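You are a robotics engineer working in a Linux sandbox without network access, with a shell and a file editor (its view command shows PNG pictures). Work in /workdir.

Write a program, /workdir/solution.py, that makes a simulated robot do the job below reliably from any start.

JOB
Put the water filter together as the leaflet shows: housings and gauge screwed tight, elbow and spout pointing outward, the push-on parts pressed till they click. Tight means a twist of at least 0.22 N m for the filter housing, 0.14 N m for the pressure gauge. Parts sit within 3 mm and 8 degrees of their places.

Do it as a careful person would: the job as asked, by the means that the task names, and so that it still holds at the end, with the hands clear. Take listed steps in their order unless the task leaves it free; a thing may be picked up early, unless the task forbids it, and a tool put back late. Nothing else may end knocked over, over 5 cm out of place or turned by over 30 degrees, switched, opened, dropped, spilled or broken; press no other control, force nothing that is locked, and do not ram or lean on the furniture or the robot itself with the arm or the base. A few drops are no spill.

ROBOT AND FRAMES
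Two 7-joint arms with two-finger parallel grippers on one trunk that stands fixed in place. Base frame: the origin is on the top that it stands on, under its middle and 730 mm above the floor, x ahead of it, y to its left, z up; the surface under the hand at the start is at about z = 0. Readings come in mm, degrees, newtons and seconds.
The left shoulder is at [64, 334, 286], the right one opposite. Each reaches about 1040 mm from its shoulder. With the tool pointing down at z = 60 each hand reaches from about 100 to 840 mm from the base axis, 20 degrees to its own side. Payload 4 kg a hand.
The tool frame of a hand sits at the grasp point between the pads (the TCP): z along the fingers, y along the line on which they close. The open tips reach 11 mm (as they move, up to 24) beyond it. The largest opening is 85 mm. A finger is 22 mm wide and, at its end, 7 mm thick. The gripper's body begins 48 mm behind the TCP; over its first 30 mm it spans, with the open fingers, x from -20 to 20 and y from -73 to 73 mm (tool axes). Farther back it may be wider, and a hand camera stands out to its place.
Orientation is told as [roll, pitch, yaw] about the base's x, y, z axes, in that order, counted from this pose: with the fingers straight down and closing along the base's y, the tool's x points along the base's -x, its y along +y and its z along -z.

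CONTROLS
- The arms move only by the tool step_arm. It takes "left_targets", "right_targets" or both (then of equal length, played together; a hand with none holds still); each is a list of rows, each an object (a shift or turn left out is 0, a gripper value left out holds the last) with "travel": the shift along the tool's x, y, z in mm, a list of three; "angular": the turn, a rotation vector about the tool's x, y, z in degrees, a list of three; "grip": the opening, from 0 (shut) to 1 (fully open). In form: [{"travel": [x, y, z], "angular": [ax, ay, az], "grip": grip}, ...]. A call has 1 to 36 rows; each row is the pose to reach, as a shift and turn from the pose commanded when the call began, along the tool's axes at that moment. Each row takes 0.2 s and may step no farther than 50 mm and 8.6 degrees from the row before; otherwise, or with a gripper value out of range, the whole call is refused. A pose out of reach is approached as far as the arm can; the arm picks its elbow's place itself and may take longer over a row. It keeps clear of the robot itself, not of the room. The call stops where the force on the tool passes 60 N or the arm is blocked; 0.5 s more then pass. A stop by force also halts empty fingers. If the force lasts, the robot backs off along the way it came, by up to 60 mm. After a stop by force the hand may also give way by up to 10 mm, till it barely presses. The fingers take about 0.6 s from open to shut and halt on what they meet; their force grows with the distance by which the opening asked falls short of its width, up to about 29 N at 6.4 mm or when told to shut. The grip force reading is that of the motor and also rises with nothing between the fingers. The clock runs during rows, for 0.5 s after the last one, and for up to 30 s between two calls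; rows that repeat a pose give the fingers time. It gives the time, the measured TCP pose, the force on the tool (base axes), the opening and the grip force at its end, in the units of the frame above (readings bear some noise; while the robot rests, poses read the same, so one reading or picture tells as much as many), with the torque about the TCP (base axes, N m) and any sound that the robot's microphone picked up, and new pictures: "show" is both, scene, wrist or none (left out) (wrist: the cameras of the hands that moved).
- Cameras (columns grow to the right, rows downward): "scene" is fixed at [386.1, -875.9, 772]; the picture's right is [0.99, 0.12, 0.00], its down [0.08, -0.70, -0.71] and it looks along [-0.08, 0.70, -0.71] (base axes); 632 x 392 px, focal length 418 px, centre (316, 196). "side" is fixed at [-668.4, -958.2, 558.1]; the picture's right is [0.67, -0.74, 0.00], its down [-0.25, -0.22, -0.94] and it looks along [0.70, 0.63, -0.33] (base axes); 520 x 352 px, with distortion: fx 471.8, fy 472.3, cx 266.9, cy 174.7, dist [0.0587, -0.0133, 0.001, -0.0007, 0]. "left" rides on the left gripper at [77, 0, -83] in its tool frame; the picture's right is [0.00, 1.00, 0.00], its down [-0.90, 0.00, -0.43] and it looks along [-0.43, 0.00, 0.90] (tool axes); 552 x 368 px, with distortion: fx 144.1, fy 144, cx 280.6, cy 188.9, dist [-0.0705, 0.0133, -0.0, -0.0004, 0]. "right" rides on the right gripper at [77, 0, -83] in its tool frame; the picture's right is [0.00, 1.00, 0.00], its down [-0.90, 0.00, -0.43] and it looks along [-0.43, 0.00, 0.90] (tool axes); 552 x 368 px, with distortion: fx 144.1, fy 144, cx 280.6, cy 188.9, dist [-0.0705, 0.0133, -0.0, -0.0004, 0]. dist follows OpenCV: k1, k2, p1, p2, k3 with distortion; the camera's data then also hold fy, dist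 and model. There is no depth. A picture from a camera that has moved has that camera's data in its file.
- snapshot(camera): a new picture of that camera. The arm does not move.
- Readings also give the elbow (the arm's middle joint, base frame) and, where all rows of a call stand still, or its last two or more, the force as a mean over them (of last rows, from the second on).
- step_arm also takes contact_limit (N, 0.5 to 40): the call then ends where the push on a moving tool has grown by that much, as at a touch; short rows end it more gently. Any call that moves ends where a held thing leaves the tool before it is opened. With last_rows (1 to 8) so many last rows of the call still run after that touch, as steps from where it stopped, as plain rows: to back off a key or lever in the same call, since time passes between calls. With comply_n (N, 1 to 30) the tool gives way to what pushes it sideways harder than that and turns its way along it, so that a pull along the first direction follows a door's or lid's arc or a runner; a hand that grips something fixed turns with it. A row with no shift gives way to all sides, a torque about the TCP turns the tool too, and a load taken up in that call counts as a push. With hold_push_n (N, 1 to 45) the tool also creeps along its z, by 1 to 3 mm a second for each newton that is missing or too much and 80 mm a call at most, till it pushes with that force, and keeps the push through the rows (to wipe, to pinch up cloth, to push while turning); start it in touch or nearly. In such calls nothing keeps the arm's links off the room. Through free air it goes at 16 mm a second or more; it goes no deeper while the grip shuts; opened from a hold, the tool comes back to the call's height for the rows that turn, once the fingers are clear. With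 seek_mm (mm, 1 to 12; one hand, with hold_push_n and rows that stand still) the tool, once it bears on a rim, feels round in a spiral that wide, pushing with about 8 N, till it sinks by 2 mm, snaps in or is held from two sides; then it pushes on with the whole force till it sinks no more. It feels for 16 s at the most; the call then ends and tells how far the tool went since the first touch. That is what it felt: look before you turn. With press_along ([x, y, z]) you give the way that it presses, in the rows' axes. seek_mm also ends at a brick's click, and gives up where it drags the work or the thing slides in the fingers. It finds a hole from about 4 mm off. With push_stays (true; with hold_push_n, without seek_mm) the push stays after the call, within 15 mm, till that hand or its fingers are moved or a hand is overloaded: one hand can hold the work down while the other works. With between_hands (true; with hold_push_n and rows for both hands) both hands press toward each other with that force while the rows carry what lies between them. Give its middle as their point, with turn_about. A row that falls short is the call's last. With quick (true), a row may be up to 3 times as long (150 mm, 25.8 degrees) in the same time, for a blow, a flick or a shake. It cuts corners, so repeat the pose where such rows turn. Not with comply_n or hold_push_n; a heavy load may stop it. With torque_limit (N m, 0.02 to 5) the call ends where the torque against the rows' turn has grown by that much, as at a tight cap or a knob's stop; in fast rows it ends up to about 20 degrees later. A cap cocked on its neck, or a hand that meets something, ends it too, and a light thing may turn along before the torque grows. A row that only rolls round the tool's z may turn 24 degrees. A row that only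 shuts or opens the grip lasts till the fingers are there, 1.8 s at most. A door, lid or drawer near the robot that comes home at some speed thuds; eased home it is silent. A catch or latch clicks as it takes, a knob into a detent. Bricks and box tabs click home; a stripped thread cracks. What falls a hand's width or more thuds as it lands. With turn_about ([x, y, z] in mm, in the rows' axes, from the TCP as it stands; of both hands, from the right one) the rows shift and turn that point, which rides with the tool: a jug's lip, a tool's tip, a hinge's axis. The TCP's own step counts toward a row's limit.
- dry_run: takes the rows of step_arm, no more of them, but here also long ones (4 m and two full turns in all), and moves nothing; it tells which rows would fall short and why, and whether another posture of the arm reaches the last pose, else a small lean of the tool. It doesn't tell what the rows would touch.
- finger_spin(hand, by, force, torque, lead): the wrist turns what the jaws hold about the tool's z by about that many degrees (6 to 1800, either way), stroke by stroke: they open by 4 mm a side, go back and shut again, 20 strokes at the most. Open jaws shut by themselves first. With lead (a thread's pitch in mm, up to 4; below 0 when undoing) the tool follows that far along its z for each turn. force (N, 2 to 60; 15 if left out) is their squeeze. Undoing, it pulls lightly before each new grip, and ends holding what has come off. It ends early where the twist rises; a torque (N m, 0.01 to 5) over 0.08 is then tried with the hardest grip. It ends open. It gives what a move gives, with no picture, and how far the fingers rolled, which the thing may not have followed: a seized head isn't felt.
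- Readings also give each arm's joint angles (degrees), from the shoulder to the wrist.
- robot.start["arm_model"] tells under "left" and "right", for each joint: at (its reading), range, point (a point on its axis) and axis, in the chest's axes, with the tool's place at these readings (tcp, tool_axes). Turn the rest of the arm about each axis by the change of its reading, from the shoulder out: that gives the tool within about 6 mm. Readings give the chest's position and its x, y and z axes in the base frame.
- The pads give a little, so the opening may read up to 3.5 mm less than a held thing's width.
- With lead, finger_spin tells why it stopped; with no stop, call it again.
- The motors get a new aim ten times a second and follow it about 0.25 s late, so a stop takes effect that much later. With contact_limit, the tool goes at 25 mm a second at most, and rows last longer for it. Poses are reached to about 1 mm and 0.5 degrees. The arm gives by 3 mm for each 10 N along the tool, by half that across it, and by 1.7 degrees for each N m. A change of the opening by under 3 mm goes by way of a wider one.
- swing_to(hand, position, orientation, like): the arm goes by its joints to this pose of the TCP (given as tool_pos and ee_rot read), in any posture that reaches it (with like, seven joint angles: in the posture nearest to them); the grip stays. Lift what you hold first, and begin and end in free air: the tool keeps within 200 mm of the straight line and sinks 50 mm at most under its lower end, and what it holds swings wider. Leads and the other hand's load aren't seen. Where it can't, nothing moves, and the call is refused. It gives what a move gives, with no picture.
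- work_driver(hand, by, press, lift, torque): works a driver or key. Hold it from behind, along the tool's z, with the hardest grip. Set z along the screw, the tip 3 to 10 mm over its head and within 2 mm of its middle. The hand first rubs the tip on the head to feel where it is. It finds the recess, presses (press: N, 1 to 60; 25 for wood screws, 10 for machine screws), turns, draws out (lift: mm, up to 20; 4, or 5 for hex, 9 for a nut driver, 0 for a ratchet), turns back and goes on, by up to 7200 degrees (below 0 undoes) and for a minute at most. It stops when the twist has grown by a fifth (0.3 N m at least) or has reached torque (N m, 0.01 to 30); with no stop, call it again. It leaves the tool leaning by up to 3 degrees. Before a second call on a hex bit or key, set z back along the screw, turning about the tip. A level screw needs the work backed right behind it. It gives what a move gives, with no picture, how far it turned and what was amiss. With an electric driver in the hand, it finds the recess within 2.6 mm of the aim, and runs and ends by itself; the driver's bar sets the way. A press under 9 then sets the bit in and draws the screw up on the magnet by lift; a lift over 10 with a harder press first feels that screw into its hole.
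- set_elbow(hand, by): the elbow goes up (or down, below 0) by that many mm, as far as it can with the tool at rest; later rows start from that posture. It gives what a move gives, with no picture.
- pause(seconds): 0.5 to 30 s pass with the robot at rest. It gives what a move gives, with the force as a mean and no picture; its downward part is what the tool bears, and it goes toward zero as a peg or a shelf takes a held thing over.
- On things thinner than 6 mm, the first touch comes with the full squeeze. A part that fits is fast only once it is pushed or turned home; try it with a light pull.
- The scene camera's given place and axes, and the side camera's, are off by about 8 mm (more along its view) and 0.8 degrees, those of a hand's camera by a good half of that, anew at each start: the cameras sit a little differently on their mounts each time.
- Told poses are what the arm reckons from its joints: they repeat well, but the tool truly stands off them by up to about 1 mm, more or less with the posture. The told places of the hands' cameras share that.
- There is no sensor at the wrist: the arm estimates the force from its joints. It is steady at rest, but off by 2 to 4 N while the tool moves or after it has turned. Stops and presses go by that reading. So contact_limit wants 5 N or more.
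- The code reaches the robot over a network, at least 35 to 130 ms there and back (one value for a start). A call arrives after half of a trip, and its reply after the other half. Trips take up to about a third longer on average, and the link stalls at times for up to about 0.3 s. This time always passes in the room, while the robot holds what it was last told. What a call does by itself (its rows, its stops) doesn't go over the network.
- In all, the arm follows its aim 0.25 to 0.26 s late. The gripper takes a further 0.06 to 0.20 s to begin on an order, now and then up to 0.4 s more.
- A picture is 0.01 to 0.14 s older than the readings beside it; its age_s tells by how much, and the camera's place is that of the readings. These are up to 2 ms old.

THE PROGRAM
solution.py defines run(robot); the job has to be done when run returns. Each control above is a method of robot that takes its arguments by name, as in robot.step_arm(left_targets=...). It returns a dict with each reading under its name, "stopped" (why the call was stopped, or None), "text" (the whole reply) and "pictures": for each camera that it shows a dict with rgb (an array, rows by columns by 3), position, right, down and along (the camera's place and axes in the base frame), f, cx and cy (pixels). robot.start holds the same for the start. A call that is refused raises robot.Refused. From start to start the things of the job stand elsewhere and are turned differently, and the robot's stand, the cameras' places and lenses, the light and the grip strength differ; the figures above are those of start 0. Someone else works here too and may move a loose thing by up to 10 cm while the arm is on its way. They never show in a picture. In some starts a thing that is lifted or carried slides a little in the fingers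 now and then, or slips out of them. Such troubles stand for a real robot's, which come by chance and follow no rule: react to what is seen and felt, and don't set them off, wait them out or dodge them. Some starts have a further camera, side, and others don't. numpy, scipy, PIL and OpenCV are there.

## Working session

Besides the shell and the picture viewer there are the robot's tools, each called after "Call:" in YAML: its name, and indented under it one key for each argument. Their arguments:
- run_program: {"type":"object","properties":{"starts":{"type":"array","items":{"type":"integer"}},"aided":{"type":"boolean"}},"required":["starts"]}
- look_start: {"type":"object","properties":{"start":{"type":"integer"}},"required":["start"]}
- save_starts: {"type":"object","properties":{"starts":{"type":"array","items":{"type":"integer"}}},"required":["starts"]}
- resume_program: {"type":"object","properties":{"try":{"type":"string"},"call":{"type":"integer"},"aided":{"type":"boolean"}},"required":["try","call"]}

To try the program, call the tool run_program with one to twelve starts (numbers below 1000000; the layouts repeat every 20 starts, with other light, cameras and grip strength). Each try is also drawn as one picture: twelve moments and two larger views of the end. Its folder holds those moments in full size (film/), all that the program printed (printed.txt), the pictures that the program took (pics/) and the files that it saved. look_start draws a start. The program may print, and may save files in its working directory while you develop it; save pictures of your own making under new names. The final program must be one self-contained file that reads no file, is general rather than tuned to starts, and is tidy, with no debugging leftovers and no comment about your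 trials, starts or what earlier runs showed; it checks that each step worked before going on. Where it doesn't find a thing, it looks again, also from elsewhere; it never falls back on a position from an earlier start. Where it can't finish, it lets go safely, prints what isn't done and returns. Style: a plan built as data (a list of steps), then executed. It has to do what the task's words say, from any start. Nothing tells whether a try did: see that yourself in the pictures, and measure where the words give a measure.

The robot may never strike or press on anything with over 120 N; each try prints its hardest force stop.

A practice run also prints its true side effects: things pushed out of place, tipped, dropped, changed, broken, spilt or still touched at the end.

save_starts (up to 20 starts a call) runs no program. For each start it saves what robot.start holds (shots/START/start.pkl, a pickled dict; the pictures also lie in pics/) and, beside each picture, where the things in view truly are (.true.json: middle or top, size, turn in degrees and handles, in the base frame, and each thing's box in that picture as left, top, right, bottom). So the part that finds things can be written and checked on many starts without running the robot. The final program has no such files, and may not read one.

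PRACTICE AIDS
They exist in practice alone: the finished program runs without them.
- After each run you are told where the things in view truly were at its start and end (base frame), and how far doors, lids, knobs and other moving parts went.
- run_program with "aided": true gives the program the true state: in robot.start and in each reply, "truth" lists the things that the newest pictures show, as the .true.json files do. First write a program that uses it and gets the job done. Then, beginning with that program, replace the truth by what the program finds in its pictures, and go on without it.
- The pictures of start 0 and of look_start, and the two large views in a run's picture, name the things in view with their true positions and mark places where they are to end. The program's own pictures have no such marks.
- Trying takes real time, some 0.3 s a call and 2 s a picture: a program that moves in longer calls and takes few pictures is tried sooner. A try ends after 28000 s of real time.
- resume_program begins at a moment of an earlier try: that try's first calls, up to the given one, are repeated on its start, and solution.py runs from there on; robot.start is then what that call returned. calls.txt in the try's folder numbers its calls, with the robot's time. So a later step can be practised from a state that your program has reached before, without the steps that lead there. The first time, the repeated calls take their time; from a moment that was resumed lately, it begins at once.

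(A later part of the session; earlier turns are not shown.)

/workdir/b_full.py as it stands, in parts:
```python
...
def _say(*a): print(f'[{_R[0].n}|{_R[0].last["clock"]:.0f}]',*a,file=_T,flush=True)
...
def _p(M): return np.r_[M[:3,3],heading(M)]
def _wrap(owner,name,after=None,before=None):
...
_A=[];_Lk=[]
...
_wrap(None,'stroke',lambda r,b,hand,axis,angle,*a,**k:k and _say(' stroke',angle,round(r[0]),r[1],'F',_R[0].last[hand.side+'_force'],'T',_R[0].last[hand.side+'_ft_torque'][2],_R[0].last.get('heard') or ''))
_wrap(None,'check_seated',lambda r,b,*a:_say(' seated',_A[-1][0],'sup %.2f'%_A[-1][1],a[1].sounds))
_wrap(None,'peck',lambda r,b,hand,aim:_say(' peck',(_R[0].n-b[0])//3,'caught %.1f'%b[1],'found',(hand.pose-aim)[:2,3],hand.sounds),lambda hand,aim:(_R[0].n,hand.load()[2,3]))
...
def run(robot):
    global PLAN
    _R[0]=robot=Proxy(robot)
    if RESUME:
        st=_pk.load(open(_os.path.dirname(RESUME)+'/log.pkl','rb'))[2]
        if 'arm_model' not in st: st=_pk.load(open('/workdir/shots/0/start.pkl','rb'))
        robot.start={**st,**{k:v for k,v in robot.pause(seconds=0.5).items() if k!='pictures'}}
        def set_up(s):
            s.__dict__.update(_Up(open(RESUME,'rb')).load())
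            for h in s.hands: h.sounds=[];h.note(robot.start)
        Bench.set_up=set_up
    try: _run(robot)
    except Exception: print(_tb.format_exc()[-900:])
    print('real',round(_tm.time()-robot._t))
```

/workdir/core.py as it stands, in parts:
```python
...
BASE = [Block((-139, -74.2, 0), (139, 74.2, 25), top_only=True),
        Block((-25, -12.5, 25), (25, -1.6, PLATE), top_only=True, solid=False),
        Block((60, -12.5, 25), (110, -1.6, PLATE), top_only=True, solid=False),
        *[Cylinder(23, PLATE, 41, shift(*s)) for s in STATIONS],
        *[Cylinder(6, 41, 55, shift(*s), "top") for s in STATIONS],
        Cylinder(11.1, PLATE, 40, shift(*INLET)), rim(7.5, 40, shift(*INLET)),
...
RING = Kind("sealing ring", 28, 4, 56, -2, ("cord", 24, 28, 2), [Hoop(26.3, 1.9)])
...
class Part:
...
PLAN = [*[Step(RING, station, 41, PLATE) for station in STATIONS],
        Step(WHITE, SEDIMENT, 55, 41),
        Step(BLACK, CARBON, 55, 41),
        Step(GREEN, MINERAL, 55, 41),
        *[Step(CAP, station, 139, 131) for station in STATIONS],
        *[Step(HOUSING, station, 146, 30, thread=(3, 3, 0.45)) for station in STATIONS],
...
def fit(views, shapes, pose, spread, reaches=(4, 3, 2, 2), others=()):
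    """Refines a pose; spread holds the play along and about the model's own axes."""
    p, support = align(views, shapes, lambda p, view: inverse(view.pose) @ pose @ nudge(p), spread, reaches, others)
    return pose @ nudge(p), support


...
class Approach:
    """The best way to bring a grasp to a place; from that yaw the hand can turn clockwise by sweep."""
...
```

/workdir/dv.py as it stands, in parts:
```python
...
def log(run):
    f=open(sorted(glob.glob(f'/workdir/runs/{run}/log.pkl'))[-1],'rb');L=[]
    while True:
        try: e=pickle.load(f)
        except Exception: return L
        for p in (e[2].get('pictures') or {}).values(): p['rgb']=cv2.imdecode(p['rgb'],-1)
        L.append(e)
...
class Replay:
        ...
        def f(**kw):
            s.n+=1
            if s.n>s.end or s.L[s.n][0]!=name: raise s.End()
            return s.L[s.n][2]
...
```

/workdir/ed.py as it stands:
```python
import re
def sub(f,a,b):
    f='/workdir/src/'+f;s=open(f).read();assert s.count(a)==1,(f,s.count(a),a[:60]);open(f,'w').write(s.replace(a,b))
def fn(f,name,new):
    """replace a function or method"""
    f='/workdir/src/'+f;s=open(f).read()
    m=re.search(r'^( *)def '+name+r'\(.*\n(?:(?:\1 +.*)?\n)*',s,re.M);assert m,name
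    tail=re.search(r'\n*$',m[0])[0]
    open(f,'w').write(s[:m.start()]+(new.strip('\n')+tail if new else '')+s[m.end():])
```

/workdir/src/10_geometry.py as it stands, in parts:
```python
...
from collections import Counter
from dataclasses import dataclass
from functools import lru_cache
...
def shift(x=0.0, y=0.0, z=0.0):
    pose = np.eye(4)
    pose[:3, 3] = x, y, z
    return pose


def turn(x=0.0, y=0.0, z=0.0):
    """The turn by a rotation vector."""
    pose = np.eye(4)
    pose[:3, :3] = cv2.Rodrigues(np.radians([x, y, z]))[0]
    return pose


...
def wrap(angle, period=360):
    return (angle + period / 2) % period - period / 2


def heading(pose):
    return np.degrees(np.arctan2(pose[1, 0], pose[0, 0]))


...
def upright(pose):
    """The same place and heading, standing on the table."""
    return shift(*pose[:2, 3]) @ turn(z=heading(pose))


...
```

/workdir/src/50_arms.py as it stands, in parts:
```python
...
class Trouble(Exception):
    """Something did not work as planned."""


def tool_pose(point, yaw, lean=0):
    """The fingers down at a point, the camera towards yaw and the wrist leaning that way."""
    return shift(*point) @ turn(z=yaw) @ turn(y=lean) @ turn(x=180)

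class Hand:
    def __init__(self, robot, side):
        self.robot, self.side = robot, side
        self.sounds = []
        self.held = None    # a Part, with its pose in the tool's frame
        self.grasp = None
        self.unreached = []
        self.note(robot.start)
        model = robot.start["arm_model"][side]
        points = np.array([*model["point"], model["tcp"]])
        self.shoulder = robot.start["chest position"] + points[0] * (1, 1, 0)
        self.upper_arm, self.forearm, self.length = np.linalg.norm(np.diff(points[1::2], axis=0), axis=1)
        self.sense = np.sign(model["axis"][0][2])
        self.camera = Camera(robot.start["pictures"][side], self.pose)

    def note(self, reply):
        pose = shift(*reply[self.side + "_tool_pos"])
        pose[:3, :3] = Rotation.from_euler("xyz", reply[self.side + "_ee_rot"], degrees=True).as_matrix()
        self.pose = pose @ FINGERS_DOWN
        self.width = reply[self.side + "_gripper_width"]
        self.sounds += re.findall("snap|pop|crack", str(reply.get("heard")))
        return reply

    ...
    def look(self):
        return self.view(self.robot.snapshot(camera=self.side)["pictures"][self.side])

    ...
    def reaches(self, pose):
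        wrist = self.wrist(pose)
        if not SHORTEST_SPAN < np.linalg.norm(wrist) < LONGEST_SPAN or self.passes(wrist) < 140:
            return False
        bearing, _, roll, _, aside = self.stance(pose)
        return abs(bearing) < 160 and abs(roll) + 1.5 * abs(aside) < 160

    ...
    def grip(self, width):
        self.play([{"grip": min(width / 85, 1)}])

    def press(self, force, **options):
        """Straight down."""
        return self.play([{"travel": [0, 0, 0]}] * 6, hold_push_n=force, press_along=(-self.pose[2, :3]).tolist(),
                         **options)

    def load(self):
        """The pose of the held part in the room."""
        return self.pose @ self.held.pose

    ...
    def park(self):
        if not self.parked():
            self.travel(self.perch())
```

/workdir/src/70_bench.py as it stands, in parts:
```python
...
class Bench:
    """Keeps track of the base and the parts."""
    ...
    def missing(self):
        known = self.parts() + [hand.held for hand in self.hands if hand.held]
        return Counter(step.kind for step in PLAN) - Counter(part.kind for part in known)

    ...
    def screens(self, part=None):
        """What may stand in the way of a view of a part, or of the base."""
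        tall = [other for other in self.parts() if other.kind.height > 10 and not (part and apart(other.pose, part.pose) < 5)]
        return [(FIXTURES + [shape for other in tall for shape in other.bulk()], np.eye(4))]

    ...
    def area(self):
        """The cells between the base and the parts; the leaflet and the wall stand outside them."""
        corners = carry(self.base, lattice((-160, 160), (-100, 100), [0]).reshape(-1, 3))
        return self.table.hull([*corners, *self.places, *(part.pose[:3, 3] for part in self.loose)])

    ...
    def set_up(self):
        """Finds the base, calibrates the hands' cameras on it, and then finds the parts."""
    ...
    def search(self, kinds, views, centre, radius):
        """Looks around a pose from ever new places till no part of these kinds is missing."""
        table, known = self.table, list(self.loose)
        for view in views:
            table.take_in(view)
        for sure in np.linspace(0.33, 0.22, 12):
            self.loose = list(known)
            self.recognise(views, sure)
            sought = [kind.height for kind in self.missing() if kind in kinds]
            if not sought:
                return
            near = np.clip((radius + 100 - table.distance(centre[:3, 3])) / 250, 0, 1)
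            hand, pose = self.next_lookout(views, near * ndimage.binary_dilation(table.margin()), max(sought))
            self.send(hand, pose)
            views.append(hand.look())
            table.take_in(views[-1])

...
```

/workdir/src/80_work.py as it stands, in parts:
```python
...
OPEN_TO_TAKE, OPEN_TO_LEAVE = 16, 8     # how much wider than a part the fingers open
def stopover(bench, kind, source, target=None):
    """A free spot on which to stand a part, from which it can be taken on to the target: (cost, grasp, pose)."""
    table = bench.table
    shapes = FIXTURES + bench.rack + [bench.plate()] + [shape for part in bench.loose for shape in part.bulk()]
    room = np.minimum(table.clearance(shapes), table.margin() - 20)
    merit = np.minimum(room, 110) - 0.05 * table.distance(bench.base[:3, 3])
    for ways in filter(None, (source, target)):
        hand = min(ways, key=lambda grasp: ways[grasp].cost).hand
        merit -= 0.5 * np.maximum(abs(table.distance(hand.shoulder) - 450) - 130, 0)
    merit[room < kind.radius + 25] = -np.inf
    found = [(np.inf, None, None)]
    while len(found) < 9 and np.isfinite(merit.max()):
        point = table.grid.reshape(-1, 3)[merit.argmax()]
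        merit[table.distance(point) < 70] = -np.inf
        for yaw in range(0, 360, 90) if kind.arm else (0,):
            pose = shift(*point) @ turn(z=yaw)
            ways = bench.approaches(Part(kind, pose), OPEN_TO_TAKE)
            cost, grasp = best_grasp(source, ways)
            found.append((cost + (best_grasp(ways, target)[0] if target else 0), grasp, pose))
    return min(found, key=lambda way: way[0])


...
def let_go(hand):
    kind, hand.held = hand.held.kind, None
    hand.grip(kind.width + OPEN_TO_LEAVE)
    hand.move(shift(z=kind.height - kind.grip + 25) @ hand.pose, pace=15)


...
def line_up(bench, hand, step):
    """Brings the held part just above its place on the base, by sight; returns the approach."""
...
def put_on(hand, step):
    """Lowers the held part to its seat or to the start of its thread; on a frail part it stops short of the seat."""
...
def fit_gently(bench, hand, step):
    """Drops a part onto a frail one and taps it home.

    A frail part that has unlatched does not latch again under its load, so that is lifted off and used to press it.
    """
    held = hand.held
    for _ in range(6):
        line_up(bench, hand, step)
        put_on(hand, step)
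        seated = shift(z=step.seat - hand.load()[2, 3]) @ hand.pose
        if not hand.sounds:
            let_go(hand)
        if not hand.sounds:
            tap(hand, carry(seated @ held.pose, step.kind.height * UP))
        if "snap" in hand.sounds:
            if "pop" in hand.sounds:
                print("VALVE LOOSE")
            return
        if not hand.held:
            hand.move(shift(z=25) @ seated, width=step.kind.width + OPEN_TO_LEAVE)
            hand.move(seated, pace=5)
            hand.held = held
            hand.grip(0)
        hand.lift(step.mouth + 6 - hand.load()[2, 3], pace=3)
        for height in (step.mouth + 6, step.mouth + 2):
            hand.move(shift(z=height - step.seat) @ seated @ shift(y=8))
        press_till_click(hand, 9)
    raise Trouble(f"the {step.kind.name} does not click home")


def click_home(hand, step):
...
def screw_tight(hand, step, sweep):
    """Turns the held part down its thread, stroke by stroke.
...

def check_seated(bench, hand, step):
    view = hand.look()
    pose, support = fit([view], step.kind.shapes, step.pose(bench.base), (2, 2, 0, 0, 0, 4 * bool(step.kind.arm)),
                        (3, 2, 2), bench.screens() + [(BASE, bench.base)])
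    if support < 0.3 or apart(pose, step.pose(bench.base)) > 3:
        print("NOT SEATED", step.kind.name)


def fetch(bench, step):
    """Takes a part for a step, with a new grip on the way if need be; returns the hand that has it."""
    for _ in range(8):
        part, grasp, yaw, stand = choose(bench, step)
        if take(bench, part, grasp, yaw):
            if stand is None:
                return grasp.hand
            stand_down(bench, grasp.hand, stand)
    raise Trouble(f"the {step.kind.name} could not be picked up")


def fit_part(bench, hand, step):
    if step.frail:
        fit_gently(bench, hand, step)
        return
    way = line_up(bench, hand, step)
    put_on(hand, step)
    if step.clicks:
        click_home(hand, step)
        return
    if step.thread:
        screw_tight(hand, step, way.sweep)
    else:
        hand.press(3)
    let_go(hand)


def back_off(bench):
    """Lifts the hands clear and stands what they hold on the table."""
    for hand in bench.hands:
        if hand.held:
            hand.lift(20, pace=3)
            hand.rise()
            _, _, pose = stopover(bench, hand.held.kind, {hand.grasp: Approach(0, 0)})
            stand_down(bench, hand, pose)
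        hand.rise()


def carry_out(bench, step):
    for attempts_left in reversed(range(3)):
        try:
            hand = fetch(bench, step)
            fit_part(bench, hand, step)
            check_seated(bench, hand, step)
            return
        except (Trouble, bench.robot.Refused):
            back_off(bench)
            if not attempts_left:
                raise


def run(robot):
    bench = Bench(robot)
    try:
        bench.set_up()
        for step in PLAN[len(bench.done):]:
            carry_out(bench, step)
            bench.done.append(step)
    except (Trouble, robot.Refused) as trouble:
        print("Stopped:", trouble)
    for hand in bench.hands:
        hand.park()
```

```bash
cd /workdir; cat > t.py <<'E'
from ed import *
W='80_work.py'
sub('70_bench.py','np.linspace(0.33, 0.22, 12)','np.linspace(0.34, 0.26, 12)')
sub('50_arms.py','''    """Something did not work as planned."""
''','''    """Something did not work as planned."""


class DeadEnd(Trouble):
    """Trying again would do harm."""
''')
sub('50_arms.py','''        self.unreached = []
''','''        self.left_at = None     # where it last let a part go
        self.unreached = []
''')
sub(W,'''    kind, hand.held = hand.held.kind, None
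    hand.grip(kind.width + OPEN_TO_LEAVE)''','''    kind, hand.left_at, hand.held = hand.held.kind, hand.load(), None
    hand.grip(kind.width + OPEN_TO_LEAVE)''')
sub(W,'print("VALVE LOOSE")','print(f"Not done: the part under the {step.kind.name} has unlatched.")')
fn(W,'check_seated','''
def check_seated(bench, hand, step):
    """Looks at a part that has been let go; one that stands proud counts as loose again."""
    kind, view, others = step.kind, hand.look(), bench.screens() + [(BASE, bench.base)]
    home = shift(*hand.left_at[:2, 3], step.seat) @ turn(z=heading(step.pose(bench.base)))
    spread = (0.5, 0.5, 5, 4 * (kind is RING), 4 * (kind is RING), 4 * bool(kind.arm))
    fits = [fit([view], kind.shapes, shift(z=proud) @ home, spread, others=others) for proud in (0, 9)]
    pose, support = fits[fits[1][1] > fits[0][1] + 0.1]
    if 0 < support < 0.2:
        raise Trouble(f"the {kind.name} is not on its place")
    if support > 0.45 and (pose[2, 3] > step.seat + 4.5 or abs(wrap(heading(pose) - heading(home))) > 7):
        bench.loose.append(Part(kind, shift(z=pose[2, 3]) @ upright(pose)))
        raise Trouble(f"the {kind.name} does not sit right")
''')
fn(W,'fit_part','''
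def fit_part(bench, hand, step):
    if step.frail:
        fit_gently(bench, hand, step)
    elif step.thread:
        screw_on(bench, hand, step)
        return
    else:
        line_up(bench, hand, step)
        put_on(hand, step)
        if step.clicks:
            click_home(hand, step)
        else:
            hand.press(3)
            let_go(hand)
    check_seated(bench, hand, step)
''')
sub(W,'''def fetch(''','''def screw_on(bench, hand, step):
    way = line_up(bench, hand, step)
    put_on(hand, step)
    try:
        tight = screw_tight(hand, step, way.sweep)
        let_go(hand)
        if not tight:
            check_seated(bench, hand, step)
    except (Trouble, bench.robot.Refused) as trouble:
        hand.held = None
        hand.grip(step.kind.width + OPEN_TO_LEAVE)
        raise DeadEnd(trouble) from trouble


def fetch(''')
fn(W,'carry_out','''
def carry_out(bench, step):
    for attempts_left in reversed(range(4)):
        try:
            back_off(bench)
            fit_part(bench, fetch(bench, step), step)
            return
        except (Trouble, bench.robot.Refused) as trouble:
            if isinstance(trouble, DeadEnd) or not attempts_left:
                raise
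''')
fn(W,'run','''
def run(robot):
    bench = Bench(robot)
    try:
        bench.set_up()
        for step in PLAN[len(bench.done):]:
            carry_out(bench, step)
            bench.done.append(step)
    except (Trouble, robot.Refused) as trouble:
        print(f"Stopped: {trouble}. Not done:", ", ".join(step.kind.name for step in PLAN[len(bench.done):]))
    with suppress(Trouble, robot.Refused):
        back_off(bench)
    for hand in bench.hands:
        with suppress(Trouble, robot.Refused):
            hand.park()
''')
sub(W,'''            _, _, pose = stopover(bench, hand.held.kind, {hand.grasp: Approach(0, 0)})
''','''            cost, _, pose = stopover(bench, hand.held.kind, {hand.grasp: Approach(0, 0)})
            if not np.isfinite(cost):
                raise DeadEnd(f"there is no room to put the {hand.held.kind.name} down")
''')
sub(W,'merit[room < kind.radius + 25] = -np.inf','merit[(room < kind.radius + 25) | ~bench.area()] = -np.inf')
sub('10_geometry.py','from dataclasses','from contextlib import suppress\nfrom dataclasses')
E
python3 t.py; sed -i "s/_say(' seated',_A\[-1\]\[0\],'sup %.2f'%_A\[-1\]\[1\]/_say(' seated',_A[-2][0],'sup %.2f %.2f'%(_A[-2][1],_A[-1][1])/; s/_tb.format_exc()\[-900:\]/_tb.format_exc()[-350:]/" b_full.py
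cat >> b_full.py <<'E'
_wrap(None,'top_offset',lambda r,b,*a:a[2].seat>100 and _say(' top',r,'sup %.2f'%_A[-1][1]))
_wrap(None,'screw_tight',lambda r,b,hand,*a:_say(' tight',r,hand.sounds))
_wrap(Bench,'next_lookout',lambda r,b,s,v,w,level:_say(' look',r[0].side,_p(r[1]),[k.name for k in s.missing()][:4]))
E
./build.sh; cat > t.py <<'E'
from dv import *
import dv
# dry test of the lookout planner on logged calibration views
for run in ('022_start53','022_start44'):
    L=log(run);n=max(i for i,e in enumerate(L[:24]) if e[0]=='snapshot' and abs(L[i-1][2][e[1]['camera']+'_tool_pos'][2]-195)<3)
    b=Bench(Replay(L,n));f=b.next_lookout
    def g(*a):
        t=time.time();r=f(*a);print(r[0].side,r[1][:3,3],heading(r[1]),r[0].reaches(r[1]),[k.name for k in b.missing()],time.time()-t);return r
    b.next_lookout=g
    try: b.set_up()
    except (Replay.End,Trouble) as e: print(repr(e),b.robot.n,n)
E
python3 t.py
```

```text
left [ 430.  -130.   325.9] -45.000000000000014 True ['white cartridge', 'black cartridge', 'filter housing', 'spout'] 0.22437548637390137
End() 18 17
Trouble('the left hand did not get where it was sent') 4 17
```

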